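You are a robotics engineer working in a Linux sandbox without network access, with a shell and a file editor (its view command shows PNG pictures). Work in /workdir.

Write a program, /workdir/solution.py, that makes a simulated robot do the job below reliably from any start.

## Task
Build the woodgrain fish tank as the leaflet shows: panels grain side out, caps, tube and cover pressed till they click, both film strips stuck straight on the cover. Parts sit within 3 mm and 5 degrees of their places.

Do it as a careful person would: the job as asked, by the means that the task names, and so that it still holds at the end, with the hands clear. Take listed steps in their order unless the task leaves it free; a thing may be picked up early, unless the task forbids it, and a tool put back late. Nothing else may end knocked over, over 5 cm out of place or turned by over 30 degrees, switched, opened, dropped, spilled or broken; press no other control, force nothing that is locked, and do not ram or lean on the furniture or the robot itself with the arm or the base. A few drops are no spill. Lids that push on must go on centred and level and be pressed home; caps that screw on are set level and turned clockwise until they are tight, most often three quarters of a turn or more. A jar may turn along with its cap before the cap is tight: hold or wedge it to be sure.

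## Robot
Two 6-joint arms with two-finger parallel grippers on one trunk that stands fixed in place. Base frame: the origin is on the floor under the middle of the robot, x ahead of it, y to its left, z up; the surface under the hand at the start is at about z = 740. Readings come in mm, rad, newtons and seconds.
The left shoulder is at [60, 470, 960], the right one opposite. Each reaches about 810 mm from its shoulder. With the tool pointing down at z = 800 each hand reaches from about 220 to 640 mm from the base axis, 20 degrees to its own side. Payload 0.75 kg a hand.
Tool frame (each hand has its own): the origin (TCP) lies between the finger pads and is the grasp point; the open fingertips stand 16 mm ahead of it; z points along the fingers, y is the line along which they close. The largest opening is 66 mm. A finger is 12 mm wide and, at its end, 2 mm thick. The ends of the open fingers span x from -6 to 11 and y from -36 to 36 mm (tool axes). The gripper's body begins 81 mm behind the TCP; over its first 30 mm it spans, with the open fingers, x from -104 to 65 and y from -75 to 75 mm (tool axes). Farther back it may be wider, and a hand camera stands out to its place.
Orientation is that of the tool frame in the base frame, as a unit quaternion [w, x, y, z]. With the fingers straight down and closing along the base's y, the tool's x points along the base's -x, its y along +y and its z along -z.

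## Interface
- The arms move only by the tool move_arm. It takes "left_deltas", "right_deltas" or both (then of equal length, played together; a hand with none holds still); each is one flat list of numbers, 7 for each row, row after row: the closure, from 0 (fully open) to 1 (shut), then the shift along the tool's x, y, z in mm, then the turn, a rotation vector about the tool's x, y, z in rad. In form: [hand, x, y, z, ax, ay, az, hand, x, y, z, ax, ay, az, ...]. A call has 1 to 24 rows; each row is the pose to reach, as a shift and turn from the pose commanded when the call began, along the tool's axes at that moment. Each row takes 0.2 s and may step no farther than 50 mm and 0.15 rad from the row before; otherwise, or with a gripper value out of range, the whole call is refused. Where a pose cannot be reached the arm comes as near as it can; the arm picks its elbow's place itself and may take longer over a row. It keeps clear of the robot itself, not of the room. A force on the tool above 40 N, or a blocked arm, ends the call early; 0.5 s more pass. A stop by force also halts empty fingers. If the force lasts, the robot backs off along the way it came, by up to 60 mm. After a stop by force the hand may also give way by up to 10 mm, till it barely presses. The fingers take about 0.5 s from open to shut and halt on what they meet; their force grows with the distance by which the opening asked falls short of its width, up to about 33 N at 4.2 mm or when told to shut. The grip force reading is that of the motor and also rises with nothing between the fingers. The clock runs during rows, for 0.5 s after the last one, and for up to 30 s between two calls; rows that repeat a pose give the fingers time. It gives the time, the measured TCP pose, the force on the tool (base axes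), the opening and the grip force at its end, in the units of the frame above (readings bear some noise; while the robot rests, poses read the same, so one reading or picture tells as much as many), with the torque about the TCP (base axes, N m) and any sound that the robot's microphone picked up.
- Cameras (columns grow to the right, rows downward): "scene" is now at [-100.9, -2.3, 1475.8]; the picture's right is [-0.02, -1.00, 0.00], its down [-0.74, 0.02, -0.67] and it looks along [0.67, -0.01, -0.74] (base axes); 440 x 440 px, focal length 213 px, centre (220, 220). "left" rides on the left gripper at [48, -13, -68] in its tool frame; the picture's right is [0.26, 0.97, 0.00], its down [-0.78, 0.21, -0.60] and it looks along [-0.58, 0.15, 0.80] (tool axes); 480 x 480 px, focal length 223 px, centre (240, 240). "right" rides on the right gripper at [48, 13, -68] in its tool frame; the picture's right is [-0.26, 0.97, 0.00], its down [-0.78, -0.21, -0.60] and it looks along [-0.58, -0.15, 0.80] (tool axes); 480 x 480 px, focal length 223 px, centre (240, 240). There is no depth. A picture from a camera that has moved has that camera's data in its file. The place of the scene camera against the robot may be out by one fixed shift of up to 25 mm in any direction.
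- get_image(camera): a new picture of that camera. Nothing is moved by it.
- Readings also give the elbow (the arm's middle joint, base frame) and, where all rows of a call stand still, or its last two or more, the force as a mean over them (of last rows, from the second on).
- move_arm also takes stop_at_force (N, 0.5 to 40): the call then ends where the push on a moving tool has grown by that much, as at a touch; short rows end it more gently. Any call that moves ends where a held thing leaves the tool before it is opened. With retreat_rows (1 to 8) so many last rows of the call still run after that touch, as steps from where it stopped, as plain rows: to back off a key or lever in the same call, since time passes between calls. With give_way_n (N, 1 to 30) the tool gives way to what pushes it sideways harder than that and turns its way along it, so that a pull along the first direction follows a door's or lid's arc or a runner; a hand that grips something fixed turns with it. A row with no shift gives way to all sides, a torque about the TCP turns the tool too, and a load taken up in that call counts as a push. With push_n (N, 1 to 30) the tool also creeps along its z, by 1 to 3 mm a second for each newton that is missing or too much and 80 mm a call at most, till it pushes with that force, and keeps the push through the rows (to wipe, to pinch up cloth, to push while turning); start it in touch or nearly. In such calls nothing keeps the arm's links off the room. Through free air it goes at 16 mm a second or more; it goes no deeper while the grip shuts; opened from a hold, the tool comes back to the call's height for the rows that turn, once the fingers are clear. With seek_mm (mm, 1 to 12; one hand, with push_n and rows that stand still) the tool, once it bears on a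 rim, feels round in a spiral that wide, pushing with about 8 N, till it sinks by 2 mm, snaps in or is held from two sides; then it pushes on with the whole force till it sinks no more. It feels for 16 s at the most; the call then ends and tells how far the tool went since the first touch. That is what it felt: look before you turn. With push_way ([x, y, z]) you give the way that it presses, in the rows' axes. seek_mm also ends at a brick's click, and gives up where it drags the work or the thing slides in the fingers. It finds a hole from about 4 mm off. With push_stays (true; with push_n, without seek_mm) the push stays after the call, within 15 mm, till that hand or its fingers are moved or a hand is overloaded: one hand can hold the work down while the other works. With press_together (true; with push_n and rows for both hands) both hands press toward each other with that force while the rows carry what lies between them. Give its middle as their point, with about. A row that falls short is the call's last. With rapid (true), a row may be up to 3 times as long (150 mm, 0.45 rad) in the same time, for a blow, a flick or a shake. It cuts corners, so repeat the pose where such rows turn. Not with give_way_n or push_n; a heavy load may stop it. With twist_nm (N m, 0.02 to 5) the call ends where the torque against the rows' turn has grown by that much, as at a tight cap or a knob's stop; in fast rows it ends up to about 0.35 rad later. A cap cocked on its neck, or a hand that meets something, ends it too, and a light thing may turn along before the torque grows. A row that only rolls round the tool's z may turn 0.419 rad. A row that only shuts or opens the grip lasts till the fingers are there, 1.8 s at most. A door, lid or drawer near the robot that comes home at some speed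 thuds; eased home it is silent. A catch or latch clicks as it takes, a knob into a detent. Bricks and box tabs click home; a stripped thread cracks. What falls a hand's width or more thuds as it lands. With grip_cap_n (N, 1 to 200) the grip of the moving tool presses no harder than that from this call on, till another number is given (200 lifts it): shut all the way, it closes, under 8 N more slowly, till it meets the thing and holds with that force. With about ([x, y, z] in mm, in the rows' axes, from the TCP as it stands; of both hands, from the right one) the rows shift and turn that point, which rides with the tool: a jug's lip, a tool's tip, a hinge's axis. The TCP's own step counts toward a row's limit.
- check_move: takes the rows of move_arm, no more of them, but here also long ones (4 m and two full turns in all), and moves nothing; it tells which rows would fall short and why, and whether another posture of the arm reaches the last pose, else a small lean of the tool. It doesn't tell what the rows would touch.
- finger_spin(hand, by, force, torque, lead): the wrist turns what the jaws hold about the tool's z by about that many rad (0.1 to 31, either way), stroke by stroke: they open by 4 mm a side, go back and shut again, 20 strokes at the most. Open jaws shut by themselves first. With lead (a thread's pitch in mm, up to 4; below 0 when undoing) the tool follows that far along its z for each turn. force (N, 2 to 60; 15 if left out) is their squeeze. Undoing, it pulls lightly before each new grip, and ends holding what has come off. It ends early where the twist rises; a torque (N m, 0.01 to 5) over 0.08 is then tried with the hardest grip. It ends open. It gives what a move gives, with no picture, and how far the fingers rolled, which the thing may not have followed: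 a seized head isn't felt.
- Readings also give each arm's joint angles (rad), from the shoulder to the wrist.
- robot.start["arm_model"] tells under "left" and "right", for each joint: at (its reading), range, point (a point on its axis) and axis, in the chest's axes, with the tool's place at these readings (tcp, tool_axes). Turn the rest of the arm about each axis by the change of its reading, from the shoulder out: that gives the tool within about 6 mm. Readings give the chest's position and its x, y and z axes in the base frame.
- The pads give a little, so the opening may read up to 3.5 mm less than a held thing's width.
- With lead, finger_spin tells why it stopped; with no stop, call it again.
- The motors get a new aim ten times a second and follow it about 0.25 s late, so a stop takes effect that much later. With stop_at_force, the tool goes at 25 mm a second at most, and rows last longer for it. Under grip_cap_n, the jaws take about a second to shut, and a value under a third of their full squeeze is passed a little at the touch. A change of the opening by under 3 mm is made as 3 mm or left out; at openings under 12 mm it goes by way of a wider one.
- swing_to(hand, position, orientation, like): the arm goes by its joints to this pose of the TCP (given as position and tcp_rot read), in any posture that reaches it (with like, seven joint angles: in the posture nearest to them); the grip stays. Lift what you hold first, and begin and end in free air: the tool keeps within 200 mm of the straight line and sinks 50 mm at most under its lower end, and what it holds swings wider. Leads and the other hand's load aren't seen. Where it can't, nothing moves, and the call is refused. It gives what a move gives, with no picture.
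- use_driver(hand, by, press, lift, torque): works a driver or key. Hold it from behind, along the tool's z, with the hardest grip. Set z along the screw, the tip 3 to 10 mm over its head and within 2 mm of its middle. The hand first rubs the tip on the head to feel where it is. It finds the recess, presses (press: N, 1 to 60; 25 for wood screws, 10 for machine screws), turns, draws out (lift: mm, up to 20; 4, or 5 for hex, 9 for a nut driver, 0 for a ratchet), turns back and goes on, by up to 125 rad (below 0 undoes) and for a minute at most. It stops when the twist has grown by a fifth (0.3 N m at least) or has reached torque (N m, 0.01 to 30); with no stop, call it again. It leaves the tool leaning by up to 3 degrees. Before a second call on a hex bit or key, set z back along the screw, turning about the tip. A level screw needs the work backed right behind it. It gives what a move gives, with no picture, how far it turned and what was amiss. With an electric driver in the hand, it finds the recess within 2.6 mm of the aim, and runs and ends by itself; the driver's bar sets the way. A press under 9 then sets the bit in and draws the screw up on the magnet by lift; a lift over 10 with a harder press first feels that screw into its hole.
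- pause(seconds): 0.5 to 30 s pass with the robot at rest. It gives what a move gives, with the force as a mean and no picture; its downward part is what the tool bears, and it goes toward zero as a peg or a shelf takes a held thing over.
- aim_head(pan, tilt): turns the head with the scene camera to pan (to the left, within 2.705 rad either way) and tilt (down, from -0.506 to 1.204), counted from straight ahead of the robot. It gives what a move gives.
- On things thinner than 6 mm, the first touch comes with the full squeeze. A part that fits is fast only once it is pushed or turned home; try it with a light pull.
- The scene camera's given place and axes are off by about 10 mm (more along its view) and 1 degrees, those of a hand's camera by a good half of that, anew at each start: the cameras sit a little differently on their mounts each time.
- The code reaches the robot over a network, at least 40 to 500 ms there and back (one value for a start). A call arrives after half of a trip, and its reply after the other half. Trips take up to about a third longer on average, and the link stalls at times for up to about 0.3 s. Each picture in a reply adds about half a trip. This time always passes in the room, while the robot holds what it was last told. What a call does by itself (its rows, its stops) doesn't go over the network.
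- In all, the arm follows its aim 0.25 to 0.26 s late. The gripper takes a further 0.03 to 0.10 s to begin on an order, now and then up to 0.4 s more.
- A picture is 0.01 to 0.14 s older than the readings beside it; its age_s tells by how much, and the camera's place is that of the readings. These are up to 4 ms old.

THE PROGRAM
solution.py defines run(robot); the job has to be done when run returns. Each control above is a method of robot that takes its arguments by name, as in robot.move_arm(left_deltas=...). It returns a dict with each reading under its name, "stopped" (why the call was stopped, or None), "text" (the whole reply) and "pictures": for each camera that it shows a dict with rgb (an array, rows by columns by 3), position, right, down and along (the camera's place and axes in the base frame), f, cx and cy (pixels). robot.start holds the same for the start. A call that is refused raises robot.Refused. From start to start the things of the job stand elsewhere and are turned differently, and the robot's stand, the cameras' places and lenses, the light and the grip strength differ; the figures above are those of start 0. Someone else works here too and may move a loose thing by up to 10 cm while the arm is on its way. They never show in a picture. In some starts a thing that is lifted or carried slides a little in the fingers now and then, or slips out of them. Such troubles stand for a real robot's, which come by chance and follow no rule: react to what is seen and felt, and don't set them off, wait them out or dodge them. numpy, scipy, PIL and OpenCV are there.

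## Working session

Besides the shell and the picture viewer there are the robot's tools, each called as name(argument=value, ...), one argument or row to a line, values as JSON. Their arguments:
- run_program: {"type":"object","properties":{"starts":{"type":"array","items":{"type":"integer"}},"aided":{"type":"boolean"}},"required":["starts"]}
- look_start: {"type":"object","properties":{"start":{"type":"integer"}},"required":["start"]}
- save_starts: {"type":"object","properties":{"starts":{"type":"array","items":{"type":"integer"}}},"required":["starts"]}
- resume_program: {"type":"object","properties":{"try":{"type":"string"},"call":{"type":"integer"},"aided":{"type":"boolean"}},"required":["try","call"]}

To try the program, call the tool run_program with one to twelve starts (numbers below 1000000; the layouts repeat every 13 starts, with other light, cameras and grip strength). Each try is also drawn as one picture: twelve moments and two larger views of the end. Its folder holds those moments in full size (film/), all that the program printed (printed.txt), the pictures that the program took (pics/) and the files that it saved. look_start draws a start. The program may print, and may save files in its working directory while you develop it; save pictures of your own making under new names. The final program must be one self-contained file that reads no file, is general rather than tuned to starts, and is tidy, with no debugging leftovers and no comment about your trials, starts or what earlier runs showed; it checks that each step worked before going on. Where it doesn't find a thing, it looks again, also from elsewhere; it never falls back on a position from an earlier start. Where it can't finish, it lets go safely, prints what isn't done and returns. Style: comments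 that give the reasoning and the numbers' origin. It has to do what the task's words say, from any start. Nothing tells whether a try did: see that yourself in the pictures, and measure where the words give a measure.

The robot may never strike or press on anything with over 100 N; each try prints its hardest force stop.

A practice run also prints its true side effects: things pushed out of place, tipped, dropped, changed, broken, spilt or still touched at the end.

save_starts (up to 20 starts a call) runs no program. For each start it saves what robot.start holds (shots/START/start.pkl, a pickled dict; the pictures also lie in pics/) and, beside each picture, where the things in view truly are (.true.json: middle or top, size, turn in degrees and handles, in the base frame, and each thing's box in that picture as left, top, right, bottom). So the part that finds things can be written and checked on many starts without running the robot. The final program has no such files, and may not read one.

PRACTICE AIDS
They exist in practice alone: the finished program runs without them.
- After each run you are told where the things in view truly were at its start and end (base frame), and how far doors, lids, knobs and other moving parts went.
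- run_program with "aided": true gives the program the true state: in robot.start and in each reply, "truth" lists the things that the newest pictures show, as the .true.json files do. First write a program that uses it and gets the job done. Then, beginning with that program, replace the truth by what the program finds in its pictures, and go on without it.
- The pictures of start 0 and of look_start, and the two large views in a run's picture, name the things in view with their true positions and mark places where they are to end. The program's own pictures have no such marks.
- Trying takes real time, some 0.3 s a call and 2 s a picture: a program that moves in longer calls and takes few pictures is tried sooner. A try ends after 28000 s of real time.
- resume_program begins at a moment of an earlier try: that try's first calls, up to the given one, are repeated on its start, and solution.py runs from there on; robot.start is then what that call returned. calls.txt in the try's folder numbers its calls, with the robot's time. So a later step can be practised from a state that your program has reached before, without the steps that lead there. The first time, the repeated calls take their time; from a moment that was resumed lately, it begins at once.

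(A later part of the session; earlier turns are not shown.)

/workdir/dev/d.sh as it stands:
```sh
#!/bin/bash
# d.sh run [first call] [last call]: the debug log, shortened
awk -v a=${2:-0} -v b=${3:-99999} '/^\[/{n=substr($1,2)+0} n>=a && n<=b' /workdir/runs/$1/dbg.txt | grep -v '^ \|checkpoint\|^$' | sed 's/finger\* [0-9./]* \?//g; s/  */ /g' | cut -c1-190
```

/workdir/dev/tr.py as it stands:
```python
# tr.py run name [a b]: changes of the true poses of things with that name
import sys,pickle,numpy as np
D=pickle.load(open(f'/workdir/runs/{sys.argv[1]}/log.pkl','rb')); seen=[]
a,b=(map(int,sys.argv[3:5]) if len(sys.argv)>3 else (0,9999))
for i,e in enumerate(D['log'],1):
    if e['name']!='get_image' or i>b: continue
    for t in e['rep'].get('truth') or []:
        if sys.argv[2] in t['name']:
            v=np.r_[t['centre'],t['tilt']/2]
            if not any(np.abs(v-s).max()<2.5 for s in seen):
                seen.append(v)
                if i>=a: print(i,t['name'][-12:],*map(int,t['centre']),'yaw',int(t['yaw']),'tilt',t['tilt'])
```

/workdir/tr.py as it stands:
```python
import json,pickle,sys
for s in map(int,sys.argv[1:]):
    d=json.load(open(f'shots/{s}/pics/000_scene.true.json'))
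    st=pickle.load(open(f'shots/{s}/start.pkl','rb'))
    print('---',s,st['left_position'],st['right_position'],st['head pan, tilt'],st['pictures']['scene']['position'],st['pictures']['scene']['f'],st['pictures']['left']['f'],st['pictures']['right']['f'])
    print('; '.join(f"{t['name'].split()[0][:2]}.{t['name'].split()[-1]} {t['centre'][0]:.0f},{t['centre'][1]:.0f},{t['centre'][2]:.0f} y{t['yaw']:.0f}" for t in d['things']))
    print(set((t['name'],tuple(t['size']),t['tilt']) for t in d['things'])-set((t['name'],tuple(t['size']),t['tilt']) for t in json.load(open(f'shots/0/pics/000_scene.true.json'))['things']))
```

```bash
cd /workdir && cat src/10_geom.py src/20_shapes.py src/25_parts.py
```

```text
import collections
import contextlib
import copy
import functools
import itertools
import re

import cv2
import numpy as np
from scipy import ndimage
from scipy.optimize import linprog
from scipy.spatial import ConvexHull
from scipy.spatial.transform import Rotation

DEG = np.pi / 180
EX, EY, EZ = np.eye(3)


# ----------------------------------------------------------------------------
# Poses (4 x 4 matrices, mm) and twists (shift, then rotation vector)
# ----------------------------------------------------------------------------

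def unit(v):
    v = np.asarray(v, float)
    return v / (np.linalg.norm(v, axis=-1, keepdims=True) + 1e-12)


def shift(x=0.0, y=0.0, z=0.0):
    T = np.eye(4)
    T[:3, 3] = x, y, z
    return T


def turn(axis, angle):
    """A turn about axis 0, 1 or 2."""
    i, j = (axis + 1) % 3, (axis + 2) % 3
    T = np.eye(4)
    T[i, i] = T[j, j] = np.cos(angle)
    T[j, i] = np.sin(angle)
    T[i, j] = -T[j, i]
    return T


def inv(T):
    out = np.eye(4)
    out[:3, :3] = T[:3, :3].T
    out[:3, 3] = -T[:3, :3].T @ T[:3, 3]
    return out


def apply(T, points):
    return np.asarray(points, float) @ T[:3, :3].T + T[:3, 3]


def twist(v):
    T = shift(*v[:3])
    T[:3, :3] = cv2.Rodrigues(np.array(v[3:], float))[0]
    return T


def untwist(T):
    return np.r_[T[:3, 3], Rotation.from_matrix(T[:3, :3]).as_rotvec()]


def adjoint(T):
    """Turns a small twist in the frame T into one about the base's origin."""
    A = np.zeros((6, 6))
    A[:3, :3] = A[3:, 3:] = T[:3, :3]
    A[:3, 3:] = np.cross(T[:3, 3], T[:3, :3].T).T
    return A


def yaw_of(T):
    return np.arctan2(T[1, 0] - T[0, 1], T[0, 0] + T[1, 1])


def flattened(T):
    """What of a pose lies in the plane of x and y."""
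    return shift(*T[:2, 3]) @ turn(2, yaw_of(T))


# ----------------------------------------------------------------------------
# Kinematics. The lengths are the distances between the joints' points in
# robot.start["arm_model"]; its third joint is a dummy and is left out.
# ----------------------------------------------------------------------------

SIDE = {"left": 1, "right": -1}
UPPER_ARM = np.array([59.55, 0.0, 300.0])
FOREARM, HAND = 300.0, 199.75


def shoulder(side):
    return np.array([60.0, 470.0 * SIDE[side], 960.0])


def chain(side, q):
    """The tool's pose, and each joint's axis and a point on it."""
    s = SIDE[side]
    upper = shift(*shoulder(side)) @ turn(2, -s * q[0]) @ turn(1, q[1])
    fore = upper @ shift(*UPPER_ARM) @ turn(1, q[2])
    wrist = fore @ shift(z=FOREARM) @ turn(2, -s * q[3]) @ turn(1, q[4])
    tool = wrist @ turn(2, -s * q[5]) @ shift(z=HAND)
    axes = np.array([-s * EZ, upper[:3, 1], fore[:3, 1], -s * fore[:3, 2], wrist[:3, 1], -s * wrist[:3, 2]])
    points = np.array([T[:3, 3] for T in (upper, upper, fore, wrist, wrist, wrist)])
    return tool, axes, points


def forward(side, q):
    return chain(side, q)[0]


def jacobian(side, q, about=None):
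    """Shift of a point (the TCP if none is given) and turn, in base axes, per joint."""
    tool, axes, points = chain(side, q)
    about = tool[:3, 3] if about is None else about
    return np.vstack([np.cross(axes, about - points).T, axes.T])


def inverse(side, T):
    """Joint angles (elbow up, wrist bent down) for one pose or a stack of poses.

    A pose out of reach gives the stretched arm, which no joint limit used here admits."""
    s = SIDE[side]
    w = T[..., :3, 3] - HAND * T[..., :3, 2] - shoulder(side)
    heading = np.arctan2(w[..., 1], w[..., 0])
    upper, crook = np.linalg.norm(UPPER_ARM), np.arctan2(UPPER_ARM[0], UPPER_ARM[2])
    bend = np.arccos(np.clip(((w * w).sum(-1) - upper ** 2 - FOREARM ** 2) / (2 * upper * FOREARM), -1, 1))
    lean = (np.arctan2(np.hypot(w[..., 0], w[..., 1]), w[..., 2])
            - np.arctan2(FOREARM * np.sin(bend), upper + FOREARM * np.cos(bend)))
    ch, sh, cp, sp = np.cos(heading), np.sin(heading), np.cos(lean + bend), np.sin(lean + bend)
    fore = np.stack([np.stack(axis, -1) for axis in
                     ((ch * cp, sh * cp, -sp), (-sh, ch, 0 * ch), (ch * sp, sh * sp, cp))], -2)
    M = fore @ T[..., :3, :3]
    return np.stack([-s * heading, lean - crook, bend + crook, -s * np.arctan2(M[..., 1, 2], M[..., 0, 2]),
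                     np.arccos(np.clip(M[..., 2, 2], -1, 1)), -s * np.arctan2(M[..., 2, 1], -M[..., 2, 0])], -1)


def read_joints(side, reply):
    """The joint readings come in steps of 0.1 degrees (1 mm at the tool); the TCP
    reading is ten times finer, so both are fitted together."""
    q = np.array(reply[side + "_joint angles"], float)[[0, 1, 3, 4, 5, 6]]
    tool, J = forward(side, q), jacobian(side, q)
    read = Rotation.from_quat(np.roll(reply[side + "_tcp_rot"], -1))
    turned = (read * Rotation.from_matrix(tool[:3, :3]).inv()).as_rotvec()
    mm, rad = 0.05, 0.0006
    A = np.vstack([J[:3] / mm, J[3:] / rad, np.eye(6) / rad])
    b = np.r_[(reply[side + "_position"] - tool[:3, 3]) / mm, turned / rad, np.zeros(6)]
    return q + np.linalg.lstsq(A, b, rcond=None)[0]


# ----------------------------------------------------------------------------
# Shapes: every thing is a few convex pieces, which serve both to predict its
# edges in a picture and to keep the hands off it.
# ----------------------------------------------------------------------------

# Each surface's median RGB in pictures balanced on the board, and the spread of its hue.
COLOURS = {
    "table": ((175, 153, 106), 0.1), "board": ((145, 180, 140), 0.1),
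    "dark": ((80, 79, 70), 0.1), "dark side": ((33, 34, 28), 0.15),
    "grain": ((220, 150, 90), 0.25), "grain side": ((100, 66, 33), 0.3),
    "pale": ((230, 218, 177), 0.08), "pale side": ((125, 116, 88), 0.08),
    "wood": ((110, 84, 55), 0.2), "white": ((212, 214, 197), 0.1), "silver": ((195, 203, 188), 0.08),
    "gold": ((112, 104, 40), 0.28),
    # Against these two no edge is sought: it couldn't be told from their own.
    "print": ((212, 214, 197), 0.1), "unknown": ((128, 128, 128), 9.0),
}
COLOUR = {name: i for i, name in enumerate(COLOURS)}
MATERIAL = np.array([COLOUR[name.split()[0]] for name in COLOURS])


class Piece:
    """A convex solid. `paint` is a colour's name or gives one for a face's normal."""

    def __init__(self, points, paint, creases=False, edges=True, glass=False):
        hull = ConvexHull(np.asarray(points, float))
        planes, face = np.unique(hull.equations.round(4) + 0.0, axis=0, return_inverse=True)
        self.points, self.triangles = hull.points[hull.vertices], hull.points[hull.simplices]
        self.normals, self.offsets = planes[:, :3], planes[:, 3]
        self.colours = np.array([COLOUR[paint(n) if callable(paint) else paint] for n in self.normals])
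        self.creases, self.glass = creases, glass
        found = [(*np.delete(hull.simplices[i], k), face[i], face[j])
                 for i, others in enumerate(hull.neighbors) for k, j in enumerate(others)
                 if edges and not glass and i < j and face[i] != face[j]]
        found = np.array(found, int).reshape(-1, 4)
        self.ends, self.faces = hull.points[found[:, :2]], found[:, 2:]


def box(xs, ys, zs, paint, bevel=0.0, **options):
    corners = np.array(list(itertools.product(xs, ys, zs)), float)
    if bevel:
        inward = bevel * np.sign(corners.mean(0) - corners)
        corners = np.vstack([corners + inward * (1 - axis) for axis in np.eye(3)])
    return Piece(corners, paint, **options)


def lathe(profile, paint, frame=np.eye(4), sides=20, **options):
    """A solid of revolution about z from (radius, height) pairs."""
    angles = np.arange(sides) * 2 * np.pi / sides
    points = [(r * np.cos(a), r * np.sin(a), z) for r, z in profile for a in angles]
    return Piece(apply(frame, points), paint, **options)


def skin(pieces, spacing):
    """Points all over the pieces' surfaces, their corners among them."""
    points = []
    for a, b, c in np.concatenate([piece.triangles for piece in pieces]):
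        n = int(np.linalg.norm([a - b, b - c, c - a], axis=1).max() / spacing) + 1
        i, j = np.triu_indices(n + 1)
        points.append(a + np.outer(j / n, b - a) + np.outer(i / n, c - b))
    points = np.vstack([piece.points for piece in pieces] + points)
    return points[np.unique(np.rint(points / spacing), axis=0, return_index=True)[1]]


def span(half, middle=0.0):
    return middle - half, middle + half


def lit(top, side):
    """The light comes from above, so upright faces are darker."""
    return lambda normal: top if normal[2] > 0.5 else side


BLACK = lit("dark", "dark side")


# A thing's frame: the origin under its middle, x away from the robot and y to the
# left when it stands as in the leaflet. Outer sizes are the kit's and the task's;
# the details were measured in close pictures.

def finger_shape(sign):
    """A finger, from its gripping face: the blade as it looks, its end at its full 2 mm, and the root."""
    blade = [(x, y, 13.5) for x in (-0.4, 9.9) for y in (0.1, 0.4)]
    blade += [(-22, 5.9, -48.1), (-22, 25, -48.1), (19.5, 6.2, -36.1), (19.5, 23.3, -36.1)]
    root = [(x, y, z) for x, z in ((19, -34), (26, -42), (28, -50), (25, -58), (-23, -45), (-25, -90), (18, -90))
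            for y in (4.5, 24.5 if z > -40 else 29)]
    return [Piece(np.array(blade) * [1, sign, 1], "dark side"),
            box((-0.4, 9.9), (0, 2 * sign), (0, 13.5), "unknown", glass=True),
            Piece(np.array(root) * [1, sign, 1], "unknown", edges=False)]


def palm_shape(side):
    """The fingers' rail, the motor, the block on the back, the camera and the wrist."""
    blocks = (((-30, 29), span(75), (-118, -81)), ((-27, 30), span(20), (-165, -118)),
              ((-104, -27), span(42), (-152, -100)), ((38, 65), span(12, -14 * SIDE[side]), (-88, -63)))
    return [box(*block, "unknown", edges=False) for block in blocks] + [
        lathe([(44, -235), (44, -150)], "unknown", sides=8, edges=False)]


def forearm_shape():
    """From the wrist back to the elbow."""
    return [lathe([(42, -FOREARM), (42, 0)], "unknown", sides=8, edges=False)]


BOARD = np.array([170.0, 430.0])  # half sizes of the green board
TABLE = -9.0  # the table's top, from the board's


def board_shape():
    return [box(span(BOARD[0]), span(BOARD[1]), (TABLE, 0), lit("board", "table"), creases=True)]


def table_shape():
    """The table, as far as it matters round the board."""
    return [box((-190, 430), (-600, 520), (-50, TABLE), "table", edges=False)]


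def platform_shape():
    """What the arms stand on, in the base frame; check_move refuses poses up to x = 182 and z = 836."""
    return [box((-300, 195), span(700), (600, 850), "unknown", glass=True)]


def leaflet_shape():
    """It leans on its stand like a tent."""
    return [Piece([(x, y, z) for x, z in ((-96, 0), (0, 265), (96, 0)) for y in span(210)], "print", edges=False)]


RACK_SLOTS = (-57, -19, 19, 57)


def rack_shape():
    return [box(span(72), span(50), (0, 8), "wood", edges=False)] + [
        box(span(2.5, x + side), span(50), (8, 18), "wood", edges=False) for x in RACK_SLOTS for side in (-5, 5)]


def block_shape():
    return [box(span(40), span(60), (0, 23.5), "unknown", edges=False)]


def rest_shape():
    return [box(span(18), span(50), (0, 8), "wood", edges=False)] + [
        box(span(4, x), span(4, y), (8, 25), "wood", edges=False) for x in (-13, 13) for y in (-44, 44)]


FOLD, TAB = 66.0, 22.0  # where a film strip's end bends, and its length from there
DROOP = -6.5  # degrees by which the ends are bent where they overhang the block


def strip_shape(bend):
    """Its grained face. The ends are bent up by so many degrees."""
    end = apply(shift(y=FOLD) @ turn(0, bend * DEG), list(itertools.product(span(13.5), (0, TAB), (0.2, 0.5))))
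    return [box(span(13.5), span(FOLD), (0.2, 0.5), "grain"), Piece(end, "grain"), Piece(end * [1, -1, 1], "grain")]


def panel_shape(length):
    """The grain faces -x."""
    def paint(normal):
        return "pale" if normal[2] > 0.5 else "grain side" if normal[0] < -0.5 else "pale side"
    return [box(span(2), span(length / 2), (0, 40), paint, creases=True)]


POSTS = [(67.5 * sx, 107.5 * sy) for sx in (1, -1) for sy in (1, -1)]
FLOOR, POST_TOP = 8.0, 48.0


def plinth_shape():
    """A floor and four posts, each with a peg and with two grooves, 6 mm wide and deep."""
    pieces = [box(span(75), span(115), (0, FLOOR), BLACK, 1.0)]
    for x, y in POSTS:
        for xs, ys in ((span(6), span(6)), ((-6, -3), (-12, 6)), ((3, 6), (-12, 6)),
                       ((-12, 6), (-6, -3)), ((-12, 6), (3, 6))):
            pieces.append(box(x + np.sign(x) * np.array(xs), y + np.sign(y) * np.array(ys),
                              (FLOOR - 1, POST_TOP), BLACK, 1.0))
        pieces.append(lathe([(2.9, 47), (2.9, 55), (2, 56)], BLACK, shift(x, y), 12))
    return pieces


def tank_shape():
    """Only the black rim shows reliably; the glass is there to be kept clear of."""
    walls = [wall for s in (-1, 1) for wall in (((s * 60, s * 57), span(100)), (span(60), (s * 100, s * 97)))]
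    return ([box(*wall, (110, 120), "dark side") for wall in walls]
            + [box(*wall, (0, 110), "unknown", glass=True) for wall in walls])


HANDLE, PADS, LAMP = -30.0, 30.0, 35.0  # their places behind the hood's middle


def hood_shape():
    """Lip, plate, handle and reflector; at each end a pad for the cover, a socket and a clip."""
    pieces = [box(span(56), span(96), (0, 5), "dark side", edges=False),
              box(span(62), span(102), (4.2, 9), BLACK, 1.2),
              box(span(5.8, HANDLE), span(21.8), (8, 26.7), BLACK, 1.0),
              box(span(16, PADS), span(66), (8, 9.3), "silver")]
    for s in (-1, 1):
        pieces += [box(span(24, PADS), (s * 69, s * 92), (9, 13), "dark", edges=False),
                   box(span(11, LAMP), (s * 69, s * 78), (12, 31), lit("white", "unknown"), 0.5)]
        pieces += [box(span(2.5, LAMP + x), span(3, s * 58), (8, 25), "unknown", edges=False) for x in span(10.5)]
    return pieces


def cover_shape():
    outline = ((28, 0), (28, 30), (-6, 30), (-28, 8), (-28, 0))
    return [Piece([(x, y, z) for x, z in outline for y in span(95)], BLACK, creases=True)]


def tube_shape():
    """Its origin is the middle of its axis."""
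    return [lathe([(radius, first), (radius, last)], paint, turn(0, np.pi / 2), 24)
            for radius, first, last, paint in ((7.75, -58, 58, "white"), (8, 58, 68, "unknown"), (8, -68, -58, "unknown"))]


def cap_shape():
    dome = [(7.6 * np.cos(a), 12 + 7.2 * np.sin(a)) for a in np.array([0, 20, 40, 60, 80]) * DEG]
    return [lathe([(7.1, 0), (7.6, 0.5), *dome], "gold")]
```

```bash
cd /workdir && cat src/55_plan.py src/60_skills.py
```

```text
# ----------------------------------------------------------------------------
# Planning: clear ways, good viewpoints, and which hand takes a part how.
# ----------------------------------------------------------------------------

class Room:
    """All that stands in a hand's way, as (piece, pose) pairs. A plan once made is checked
    with less `care`, so that a millimetre's correction doesn't overthrow it."""

    def __init__(self, placed, care=1.0):
        self.care = care
        corners = [apply(T, piece.points) for piece, T in placed]
        self.low, self.high = np.array([c.min(0) for c in corners]), np.array([c.max(0) for c in corners])
        self.planes = [np.c_[piece.normals, piece.offsets] @ inv(T) for piece, T in placed]

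    def admits(self, pose, points, margins):
        points = apply(pose, points)
        margins = np.broadcast_to(margins, len(points))
        low, high = points - margins[:, None], points + margins[:, None]
        for k in np.flatnonzero(((self.low < high.max(0)) & (self.high > low.min(0))).all(1)):
            near = ((self.low[k] < high) & (self.high[k] > low)).all(1)
            if ((points[near] @ self.planes[k][:, :3].T + self.planes[k][:, 3]).max(1) < margins[near]).any():
                return False
        return True

    def admits_arm(self, arm, angles, opening, extra=0.0):
        points, margins = arm.cloud(angles, opening)
        return np.isfinite(arm.strain(angles)) and self.admits(arm.pose_at(angles), points, self.care * margins + extra)

    def crowds(self, arm, angles, opening):
        """Whether the hand has less than 2.5 times the room that it needs."""
        points, margins = arm.cloud(angles, opening)
        return not self.admits(arm.pose_at(angles), points, margins + 1.5 * np.minimum(margins, 6))


def standing(bench, without=None):
    """The pieces of all that no hand carries."""
    return [(piece, pose) for body in bench.solids() if not body.hand and not body.rides_on(without)
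            for pose in [body.pose] for piece in body.pieces]


def carried(bench, arm):
    return [(piece, body.pose) for body in bench.solids() if body.hand is arm.tool for piece in body.pieces]


def clear_path(arm, goal, room, spare):
    """The shortest of a few paths up, over and down, by the joints, that keeps clear; else a detour.

    The margin grows to `spare` with the distance from the ends, as the arm cuts corners on its way."""
    def lifts(q):
        tucked = np.where([0, 1, 1, 0, 0, 0], PARK, q)
        straight = [arm.eased(arm.solve(shift(-z / 5, 0, z) @ arm.pose_at(q))) for z in (25, 80, 140) if arm.held]
        return [q, *straight, q - [0, 0.1, 0, 0, 0, 0], q - [0, 0.25, 0, 0, 0, 0], (q + tucked) / 2, tucked]

    def length(corners):
        """A load is also kept low, as it would tumble if it slipped out high up."""
        top = max(arm.pose_at(q)[2, 3] for q in corners) if arm.held else 0
        return np.linalg.norm(np.diff(corners, axis=0) * [1, 1, 0.6, 0.3, 0.3, 0.2], axis=1).sum() + top / 150

    def passes(q, margin):
        points, margins = arm.cloud(q, arm.width)
        pose = arm.pose_at(q)
        return room.admits(pose, points, margins + margin) and (
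            not arm.held or room.admits(pose @ arm.held.local, arm.held.skin, margin))

    def detours(q):
        options = q + arm.tool.world.random.normal(size=(40, 6)) * 0.25 - [0.1, 0.1, 0, 0, 0, 0]
        return itertools.islice((q for q in options if np.isfinite(arm.strain(q)) and passes(q, spare)), 12)

    def candidates():
        yield from sorted(([start, a, b, goal] for a in lifts(start) for b in lifts(goal)), key=length)
        yield from ([start, a, lifts(a)[-1], lifts(goal)[-1], goal] for a in detours(start))
        yield from ([start, lifts(start)[-1], lifts(b)[-1], b, goal] for b in detours(goal))

    start = arm.tool.angles
    for corners in candidates():
        fine = np.vstack([np.linspace(a, b, 8) for a, b in zip(corners, corners[1:])])
        places = np.r_[0, np.cumsum(strides(arm.side, fine))]
        ticks = np.linspace(0, places[-1], int(places[-1] / 15) + 2)[1:]
        path = resample(fine, places, ticks)
        margins = np.minimum(0.2 * np.minimum(ticks, places[-1] - ticks), spare)
        if all(passes(path[i], margins[i]) for i in np.argsort(-margins)[:-1]):
            return list(path)
    return None


def uncertainty(part, other, cov):
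    """How unsure the part's place on another thing is, in mm, in the worst direction at its ends."""
    ends = apply(part.pose, [part.skin.min(0), part.skin.max(0)])
    gain = part.gain() - other.gain()
    G = np.vstack([gain[:3] + np.cross(gain[3:].T, end).T for end in ends])
    return np.sqrt(np.linalg.eigvalsh(G @ cov @ G.T)[-1] / 2)


def viewpoints(arm, room, focus, farthest):
    """Joint angles, drawn at random, at which the arm's camera has a point in view."""
    count = 4000
    draw = functools.partial(arm.tool.world.random.uniform, size=count)
    poses = np.tile(np.eye(4), (count, 1, 1))
    poses[:, :3, :3] = Rotation.from_euler("ZYX", np.c_[draw(-3.2, 3.2), draw(2.2, 3.6), draw(-0.7, 0.7)]).as_matrix()
    # The fingers leave the upper half of the picture free.
    spots = unit(np.c_[draw(-0.3, 0.3), draw(-0.6, 0), np.ones(count)]) * draw(130, farthest)[:, None]
    poses[:, :3, 3] = focus - np.einsum("nij,nj->ni", poses[:, :3, :3], apply(arm.camera.local, spots))
    options = arm.solve(poses)
    return (q for q in options[arm.strain(options) < 1] if room.admits_arm(arm, q, OPEN, 25))


def best_viewpoint(arm, options, part, other, lens):
    """The joint angles at which the arm's camera tells most about where the part is on the other thing."""
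    bench = part.world

    def doubt_left(angles):
        saved, joints, width = bench.save(), arm.tool.joints, arm.width
        arm.stand(arm.reading_for(angles), OPEN)
        # The picture has to show both, not lean on what is thought to be known of either.
        for body in (part, bench.plinth):
            body.doubt([3, 3, 2, 0.5, 0.5, 1])
        marks = bench.marks(lens, [body for body in bench.bodies() if body is part or body.rides_on(bench.plinth)])
        H = marks.slopes()[marks.sure] / 1.2
        left = uncertainty(part, other, np.linalg.solve(np.eye(len(bench.cov)) + bench.cov @ (H.T @ H), bench.cov))
        arm.stand(joints, width)
        bench.restore(saved)
        return left

    return min(options, key=doubt_left)


def way_out(arm, part, pose, grasp, room):
    """Shifts that take the hand, with or without the part, from a grasp into free air:
    straight up or, for a small part under something, out from under it first."""
    tool = pose @ grasp.pose
    if not (part.stands or room.admits_arm(arm, arm.solve(tool), grasp.width)):
        return None  # open fingers may straddle a peg that they meet once they are shut on a panel
    back = -30 * unit(tool[:3, 2] * [1, 1, 0]) + 2 * EZ
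    for shifts in [[part.rise * EZ]] + [[back, back + part.rise * EZ]] * int(part.small):
        steps = [shift(*s) for a, b in zip([2 * EZ * bool(part.hand)] + shifts, shifts) for s in np.linspace(a, b, 4)]
        if (all(room.admits_arm(arm, arm.solve(step @ tool), grasp.opening + 2 * room.care) for step in steps)
                and not (part.small and not all(room.admits(step @ pose, part.middle[None], 7) for step in steps[1:]))):
            return shifts
    return None


class Holds:
    """The ways to hold a part at some poses, with their costs. Reach is worked out for all
    at once; whether there is room for the hand, only for those that come into question."""

    def __init__(self, part, hands, poses, room):
        self.part, self.hands, self.poses, self.room, self.extras = part, hands, poses, room, {}
        self.strains = np.tile([grasp.penalty / 2 for _, grasp in hands], (len(poses), 1))
        for arm in {arm for arm, _ in hands}:
            own = [k for k, hand in enumerate(hands) if hand[0] is arm]
            tools = np.array(poses)[:, None] @ np.array([hands[k][1].pose for k in own])
            self.strains[:, own] += np.maximum(*(arm.strain(arm.solve(shift(z=z) @ tools)) for z in (0, part.rise)))
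        self.costs = self.strains.copy()

    def confirm(self, i, k):
        """Looks into the room round a hold. Tells whether its cost stands."""
        (arm, grasp), pose, part = self.hands[k], self.poses[i], self.part
        key = arm, (pose @ grasp.pose).round(2).tobytes()
        if key not in self.extras:
            opening = grasp.opening if part.stands else grasp.width
            crowded = not part.small and self.room.crowds(arm, arm.solve(pose @ grasp.pose), opening)
            self.extras[key] = 1.5 * crowded if way_out(arm, part, pose, grasp, self.room) else np.inf
        cost, self.costs[i, k] = self.costs[i, k], self.strains[i, k] + self.extras[key]
        return cost == self.costs[i, k]


# One hand's carrying of a part to a pose.
Leg = collections.namedtuple("Leg", "cost arm grasp start goal")


def legs(starts, goals):
    """The possible legs between two sets of holds, the cheapest first."""
    unused = np.zeros(len(starts.hands))
    while True:
        costs = starts.costs.min(0) + goals.costs.min(0) + unused
        k = costs.argmin()
        i, j = starts.costs[:, k].argmin(), goals.costs[:, k].argmin()
        if np.isinf(costs[k]):
            return
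        if starts.confirm(i, k) and goals.confirm(j, k):
            unused[k] = np.inf
            yield Leg(costs[k], *starts.hands[k], starts.poses[i], goals.poses[j])


def free_spots(part, room):
    """Places on the board, with room round them, where a part can be set down to be gripped anew."""
    for x, y in itertools.product(range(-120, 121, 40), range(-360, 361, 40)):
        spot = part.world.board.pose @ shift(x, y, -part.skin[:, 2].min())
        if not part.small:
            poses = [spot @ pose for pose in turned(np.eye(4), 0, 360, 30)]
            yield from ([pose] for pose in poses if room.admits(pose @ shift(z=9), part.skin, 8))
        elif abs(y) < 210 and room.admits(spot, [[0, 0, 23]], 22):
            if part.hand or part.pose[2, 2] < 0.5:
                yield from ([spot @ rest] for rest in part.rests[1:])
            yield [spot @ pose for pose in turned(np.eye(4), 0, 360, 15)]


def meeting_spots():
    """Poses in the air between the arms at which one hand may pass a part to the other."""
    for y, yaw, roll in itertools.product((-80, 80), range(0, 360, 30), (0, -45, 45)):
        yield [shift(380, y, 950) @ turn(2, yaw * DEG) @ turn(1, roll * DEG)]


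def hands_pass(first, second, rise):
    """Whether the taking hand can come in beside the giving one, and that one then draw back."""
    def angles(leg, back):
        return leg.arm.solve(first.goal @ leg.grasp.pose @ shift(z=-back))

    return np.isfinite(first.arm.strain(angles(first, rise))) and all(
        Room(first.arm.pieces(angles(first, a), first.grasp.opening)).admits_arm(second.arm, angles(second, b), 40, 20)
        for a, b in ((0, 0), (0, rise), (rise, 0)))


def plan_route(part, goals, arms, regrip):
    """The best single leg from where the part is to one of the goals; with `regrip`, the best two."""
    room = Room(standing(part.world, part), 0.3 if part.hand else 1)
    any_hand = [(arm, grasp) for arm in arms for grasp in part.grasps]
    first_hand = [(arm, arm.grasp._replace(pose=inv(part.local))) for arm in arms if arm.held is part] or any_hand
    here = Holds(part, first_hand, [part.pose], room)
    if part.hand:
        here.costs[:], here.confirm = 0, lambda i, k: True
    if not regrip:
        return list(itertools.islice(legs(here, Holds(part, first_hand, goals, room)), 1))

    there, routes, tries = Holds(part, any_hand, goals, room), [], 1 if part.stands else 6
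    for spot in free_spots(part, room) if part.stands else meeting_spots():
        seconds = list(itertools.islice(legs(Holds(part, any_hand, spot[:1], room), there), tries))
        firsts = itertools.islice(legs(here, Holds(part, first_hand, spot, room)), tries) if seconds else []
        routes += [[a, b] for a in firsts for b in seconds
                   if part.stands or (a.arm is not b.arm and hands_pass(a, b, part.rise))]
    return min(routes, key=lambda route: route[0].cost + route[1].cost, default=None)


# ----------------------------------------------------------------------------
# Looking and getting about
# ----------------------------------------------------------------------------

# Postures of the left hand from which its camera overlooks its half of the table, high above
# all things: x, y, z, then heading, tilt and roll in degrees. The right hand mirrors them.
# They differ in every joint, so the same pictures calibrate the arm.
LOOKOUTS = ((480, 250, 990, -100, -10, 10), (420, 120, 980, -60, 10, 20), (300, 120, 970, -20, 0, -30),
            (300, 330, 1000, -10, 0, 0), (540, 190, 1000, -10, 10, -10), (500, 380, 1000, 0, 0, -25))


class Scout:
    """Keeps the bench's model true to what the cameras show."""

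    def __init__(self, robot):
        self.robot, self.bench = robot, Bench()
        self.rig = Rig(robot, self.bench)
        scene = robot.start["pictures"]["scene"]
        pose = shift(*scene["position"])
        pose[:3, :3] = Rotation.from_matrix(np.transpose([scene["right"], scene["down"], scene["along"]])).as_matrix()
        self.head = Node(self.bench, "scene", None, pose)
        self.head.doubt([15, 15, 20, 1, 1, 1])
        self.lenses = {arm: View(robot.start["pictures"][arm.side], arm.camera) for arm in self.rig.arms}

    def picture(self, camera):
        return View(self.robot.get_image(camera=camera.name)["pictures"][camera.name], camera)

    def room(self, arm):
        return Room(standing(self.bench) + carried(self.bench, self.rig.other(arm)))

    def travel(self, arm, angles):
        require(np.isfinite(arm.strain(angles)), "out of reach")
        if np.abs(angles - arm.tool.angles).max() < 0.03:
            return
        path = clear_path(arm, angles, self.room(arm), 22) or clear_path(arm, angles, self.room(arm), 10)
        require(path, "no clear way")
        require(self.rig.follow({arm: path}, 150 if arm.held else 210), "stopped on the way")
        if arm.held:
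            arm.held.unsettle(1)

    def travel_to_look(self, arm, angles, opening=OPEN):
        """Where there is room, the hand then opens wide, as its fingers would hide half of the picture."""
        if self.room(arm).admits_arm(arm, angles, OPEN, 3):
            opening = OPEN
        self.rig.grip({arm: min(arm.opening, opening)})
        self.travel(arm, angles)
        self.rig.grip({arm: opening})

    def stand_aside(self, arm):
        """Takes an arm out of the other's way."""
        self.travel(arm, np.r_[0.1, PARK[1:3], arm.tool.angles[3:] if arm.held else PARK[3:]])
        if arm.adrift:
            self.rig.swing(arm, arm.aim)

    def make_way_for(self, arm):
        other = self.rig.other(arm)
        try:
            self.stand_aside(other)
        except Trouble:
            self.stand_aside(arm)
            self.stand_aside(other)

    def look(self, camera):
        """Updates the filter from a new picture. A part that isn't where it was expected is
        sought nearby, and failing that counts as lost."""
        bench, view = self.bench, self.picture(camera)
        bodies = [finger for arm in self.rig.arms for finger in arm.fingers] + bench.bodies()
        saved = bench.save()
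        supports = bench.fit(view, bodies)
        seen = {part: tally(supports[body] for body in part.group) for part in bench.parts if part.found and not part.seated}
        strays = [part for part, (share, count) in seen.items() if share < 0.5 and count * (1 - share) > 7 + part.radius / 6]
        if strays:
            bench.restore(saved)
            supports = bench.fit(view, [body for body in bodies if not any(map(body.rides_on, strays))])
        for part in strays:
            share, count = seen[part]
            # Poor light may explain half of the edges missing; whether a hand still has it, the fingers tell.
            part.mark(self.seek_nearby(part, view, count) or share > 0.33 or bool(part.hand))
        view.supports = bench.support(view, bodies) if strays else supports
        return view

    def seek_nearby(self, part, view, expected):
        """Tells whether the view shows the part a little way off, and if so puts it there."""
        bench, saved = self.bench, self.bench.save()
        fingers = [finger for arm in self.rig.arms if arm.held is part for finger in arm.fingers]
        for mm in (4,) if part.hand else (2, 12):
            part.unsettle(mm)
            if part.hand:
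                part.hand.loosen(1)
            elif not part.stands:
                part.doubt([0, 0, 0, 0, 5, 0])  # a panel may have flopped over in its slot
            supports = bench.fit(view, part.group + fingers)
            share, count = tally(supports[body] for body in part.group)
            if share > 0.7 and count > expected / 2:
                part.unsettle(mm / 2)  # one picture may mislead
                return True
            bench.restore(saved)
        return False

    def inspect(self, part, arm):
        """Finds a part anew in close views from three sides; one view can't tell how a cap lies."""
        focus, ways, sights = apply(part.pose, part.middle), [], []

        def way(angles):
            return unit(apply(arm.pose_at(angles), arm.camera.local[:3, 3]) - focus)

        open_view = Room(standing(self.bench, part))
        options = [q for q in itertools.islice(viewpoints(arm, self.room(arm), focus, 170 + part.radius), 30)
                   if open_view.admits(shift(*focus), np.outer(np.arange(15, 130, 5), way(q)), 4)]
        require(options, "no place to look from")
        for _ in range(3):
            angles = min(options, key=lambda q: max((way(q) @ other for other in ways), default=-way(q)[2]))
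            ways.append(way(angles))
            self.travel_to_look(arm, angles)
            part.mark(False)
            sights.append(Sight(self.bench, self.look(arm.camera)))
        find(part, sights)
        part.inspected = True

    def lookout(self, arm, index):
        x, y, z, heading, tilt, roll = LOOKOUTS[index] * np.array([1, SIDE[arm.side]] * 3)
        return inverse(arm.side, shift(x, y, z) @ turn(2, heading * DEG) @ turn(1, np.pi - tilt * DEG) @ turn(2, roll * DEG))

    def get_bearings(self):
        """Finds the board, and each hand camera's place against it, from scratch."""
        bench = self.bench
        for arm in self.rig.arms:
            self.rig.swing(arm, PARK)
        view = self.picture(self.head)
        find_board(bench, view)
        require(bench.fit(view, bench.bodies())[bench.board][0] > 0.5, "the board isn't in sight")
        sights = [Sight(bench, view)]
        for part in (bench.leaflet, bench.plinth):
            find(part, sights)
        for arm in self.rig.arms:
            for index in range(len(LOOKOUTS)):
                self.travel(arm, self.lookout(arm, index))
                view, saved = self.picture(arm.camera), bench.save()
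                bench.fit(view, arm.fingers)
                shares = [share for share, count in bench.fit(view, bench.bodies()).values() if count > 15]
                if len(shares) > 2 and np.mean(shares) > 0.78:
                    break
                bench.restore(saved)
            else:
                raise Trouble(f"the {arm.side} camera's pictures don't match the scene")
            sights.append(Sight(bench, view))
        self.search(sights, 4)
        return True

    def search(self, sights=(), at_least=1):
        """Looks from one lookout after another till all parts are found."""
        bench, arms = self.bench, [arm for arm in self.rig.arms if not arm.held]
        order = range(1 if sights else 0, len(LOOKOUTS))
        if not sights:
            for arm in self.rig.arms:
                self.stand_aside(arm)
            sights = [Sight(bench, self.look(self.head))]
        for batch in (order[:at_least + 1], order[at_least + 1:]):
            for arm in arms if batch else ():
                for index in batch:
                    self.travel_to_look(arm, self.lookout(arm, index))
                    sights.append(Sight(bench, self.look(arm.camera)))
                self.stand_aside(arm)
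            for sight in sights:
                sight.predict(bench)
            for part in bench.parts:
                if not part.found and not part.seated:
                    find(part, sights)
            if all(part.found for part in bench.parts):
                break
        for part in bench.parts:
            part.sought = True

    def take_stock(self, *needed):
        """Searches for what is needed and lost. Anything else that is lost may lie in the way, and is searched for once."""
        if any(not part.found and (part in needed or not part.sought) for part in self.bench.parts):
            self.search()
```

```bash
cd /workdir && dev/d.sh 037_start112 0 100; cat runs/037_start112/printed.txt | tail -20
```

```text
[0] ===== 0 get_bearings clock 0
[3] find leaflet True [342. 101. -9. 0. 0. 0.] 
[3] find plinth True [ 72. -21. -3. 0. 1. -1.] 3s
[7] search
[9] look l 0.95/515
[11] look l 0.97/552
[13] look l 0.97/596
[15] look l 0.97/375
[17] look l 0.98/330
[20] look r 0.93/461
[22] look r 0.91/397 film strip 0.65/17
[24] look r 0.87/301
[26] look r 0.84/315 board 0.64/143
[28] look r 0.75/170 board 0.58/98
[29] find hood True [ 117. -347. 0. 0. -0. -6.] 9s
[29] find cover True [ -28. -300. -0. 0. -0. -0.] 12s
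[29] find tank True [ 93. 270. -1. 0. -0. 0.] 6s
[29] find cap True [ 120. -190. 0. 0. 0. -2.] 18s
[29] find cap True [ -80. -152. 0. 0. 0. 1.] 19s
[29] find cap True [ 81. -167. 0. 0. -0. 5.] 19s
[29] find cap True [-122. -90. 0. 0. 0. 2.] 19s
[29] ===== 1 prepare clock 62.0
[29] best_station [ 70.5 -19.3 -1.6] -> [ 24. -24. 0.] 285s
[29] slide plinth
[32] look l 0.97/386
[35] clasp True width 17.9 off [-0. 0. 0.1 -0. -0.1 -0. ] 2s
[41] look l 0.99/656
[41] slide plinth
[45] look r 0.98/404
[49] clasp True width 17.9 off [ 1. 0. 0. -0. -0.1 -0. ] 
[55] look r 0.98/663
[55] shift_plinth [ 21.1 -24.2 0.4] 56s
[55] ===== 2 advance long panel clock None
[55] plan_route long panel left 3.7 at [ 0. -46. 38.] dir [ 0. 0.6 -0.8] to [577. 27. 756.] 
[55] plan_route long panel 
[55] pick long panel left
[58] look l 0.93/398
[61] clasp True width 2.7 off [-0.7 0. 0.2 0. -0.1 0. ] 
[62] >> stopped in row 8 (left hand): the held thing left the tool; the commanded pose is now the measured one | 
[62] TROUBLE stopped on the way
[65] search
[66] look s 0.90/265 tank 0.41/34
[69] look l 0.98/920
[71] look l 0.98/645
[74] look r 0.98/885
[76] look r 0.98/656
[77] find long panel True [253. 145. -3. 6. -89. 6.] 4s
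[77] plan_route long panel 
[77] plan_route long panel 
[77] best_station [ 21. -24.2 0.5] -> [ 21. -24.2 0.5] 200s
[77] shift_plinth [ 21. -24.2 0.5] 
[77] plan_route long panel 
[77] plan_route long panel 2s
[77] TROUBLE no hand can take it there
[77] plan_route long panel 
[77] plan_route long panel 2s
[77] best_station [ 21. -24.2 0.5] -> [ 21. -24.2 0.5] 221s
[77] shift_plinth [ 21. -24.2 0.5] 
[77] plan_route long panel 
[77] plan_route long panel 3s
[77] TROUBLE no hand can take it there
[77] plan_route long panel 
[77] plan_route long panel 3s
[77] best_station [ 21. -24.2 0.5] -> [ 21. -24.2 0.5] 200s
[77] shift_plinth [ 21. -24.2 0.5] 
[77] plan_route long panel 
[77] plan_route long panel 
[77] TROUBLE no hand can take it there
[77] plan_route long panel 
[77] plan_route long panel 
[77] best_station [ 21. -24.2 0.5] -> [ 21. -24.2 0.5] 155s
[77] shift_plinth [ 21. -24.2 0.5] 
[77] plan_route long panel 
[77] plan_route long panel 
[77] TROUBLE no hand can take it there
[77] plan_route long panel 
[77] plan_route long panel 
[77] best_station [ 21. -24.2 0.5] -> [ 21. -24.2 0.5] 150s
[77] shift_plinth [ 21. -24.2 0.5] 
[77] plan_route long panel 
[77] plan_route long panel 
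[77] TROUBLE no hand can take it there
[77] plan_route long panel 
[77] plan_route long panel 
[77] best_station [ 21. -24.2 0.5] -> [ 21. -24.2 0.5] 152s
[77] shift_plinth [ 21. -24.2 0.5] 
[77] plan_route long panel 
[77] plan_route long panel 
[77] TROUBLE no hand can take it there
[77] TROUBLE no hand can take it there
[77] ===== 3 retire clock 201.8
[77] ===== 4 retire clock 201.8
Gave up: no hand can take it there. Not done: the back panel, the front panel, the right panel, the left panel, the back left cap, the back right cap, the front left cap, the front right cap, making room for the film, the tank, the hood, the tube, the cover, laying the film strip on the top, pressing the film strip on the top, laying the film strip on the slope, pressing the film strip on the slope.
calls 77 pics 23 real 1664 in calls 128
```

```bash
cd /workdir && ls runs/037_start112 runs/037_start112/film; sed -n 55,70p runs/037_start112/calls.txt | cut -c1-200; python dev/tr.py 037_start112 "long panel" 2>&1 | tail; cat dev/rd.py | head -30
```

```text
runs/037_start112:
calls.txt
ck29.pkl
ck55.pkl
ck77.pkl
dbg.txt
film
film.png
log.pkl
pics
printed.txt
solution.py

runs/037_start112/film:
00_0s.png
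01_7s.png
02_19s.png
03_41s.png
04_56s.png
05_98s.png
06_110s.png
07_127s.png
08_143s.png
09_176s.png
10_186s.png
11_202s.png
55 148.9 s get_image
56 153.8 s move_arm
57 159.3 s move_arm
58 159.5 s get_image
59 161.7 s move_arm
60 164.1 s move_arm
61 165.7 s move_arm
62 168.4 s move_arm
63 170.1 s move_arm
64 175.6 s move_arm
65 176.6 s swing_to
66 176.8 s get_image
67 181.3 s move_arm
68 183.3 s move_arm
69 183.5 s get_image
70 186.3 s move_arm
# rd.py run a b: readings of the moving hand
import sys,pickle,numpy as np
run=sys.argv[1]; a,b=map(int,sys.argv[2:4])
D=pickle.load(open(f'/workdir/runs/{run}/log.pkl','rb'))
for i,e in enumerate(D['log'],1):
    if a<=i<=b and e['name']!='get_image':
        r=e['rep']
        print(i,*[f"{s[0].upper()}{len(e['kw'][s+'_deltas'])//7} {r[s+'_position']} w{r[s+'_width']} F{r[s+'_force']}" for s in ('left','right') if s+'_deltas' in e['kw']],r.get('stopped') or '')
```

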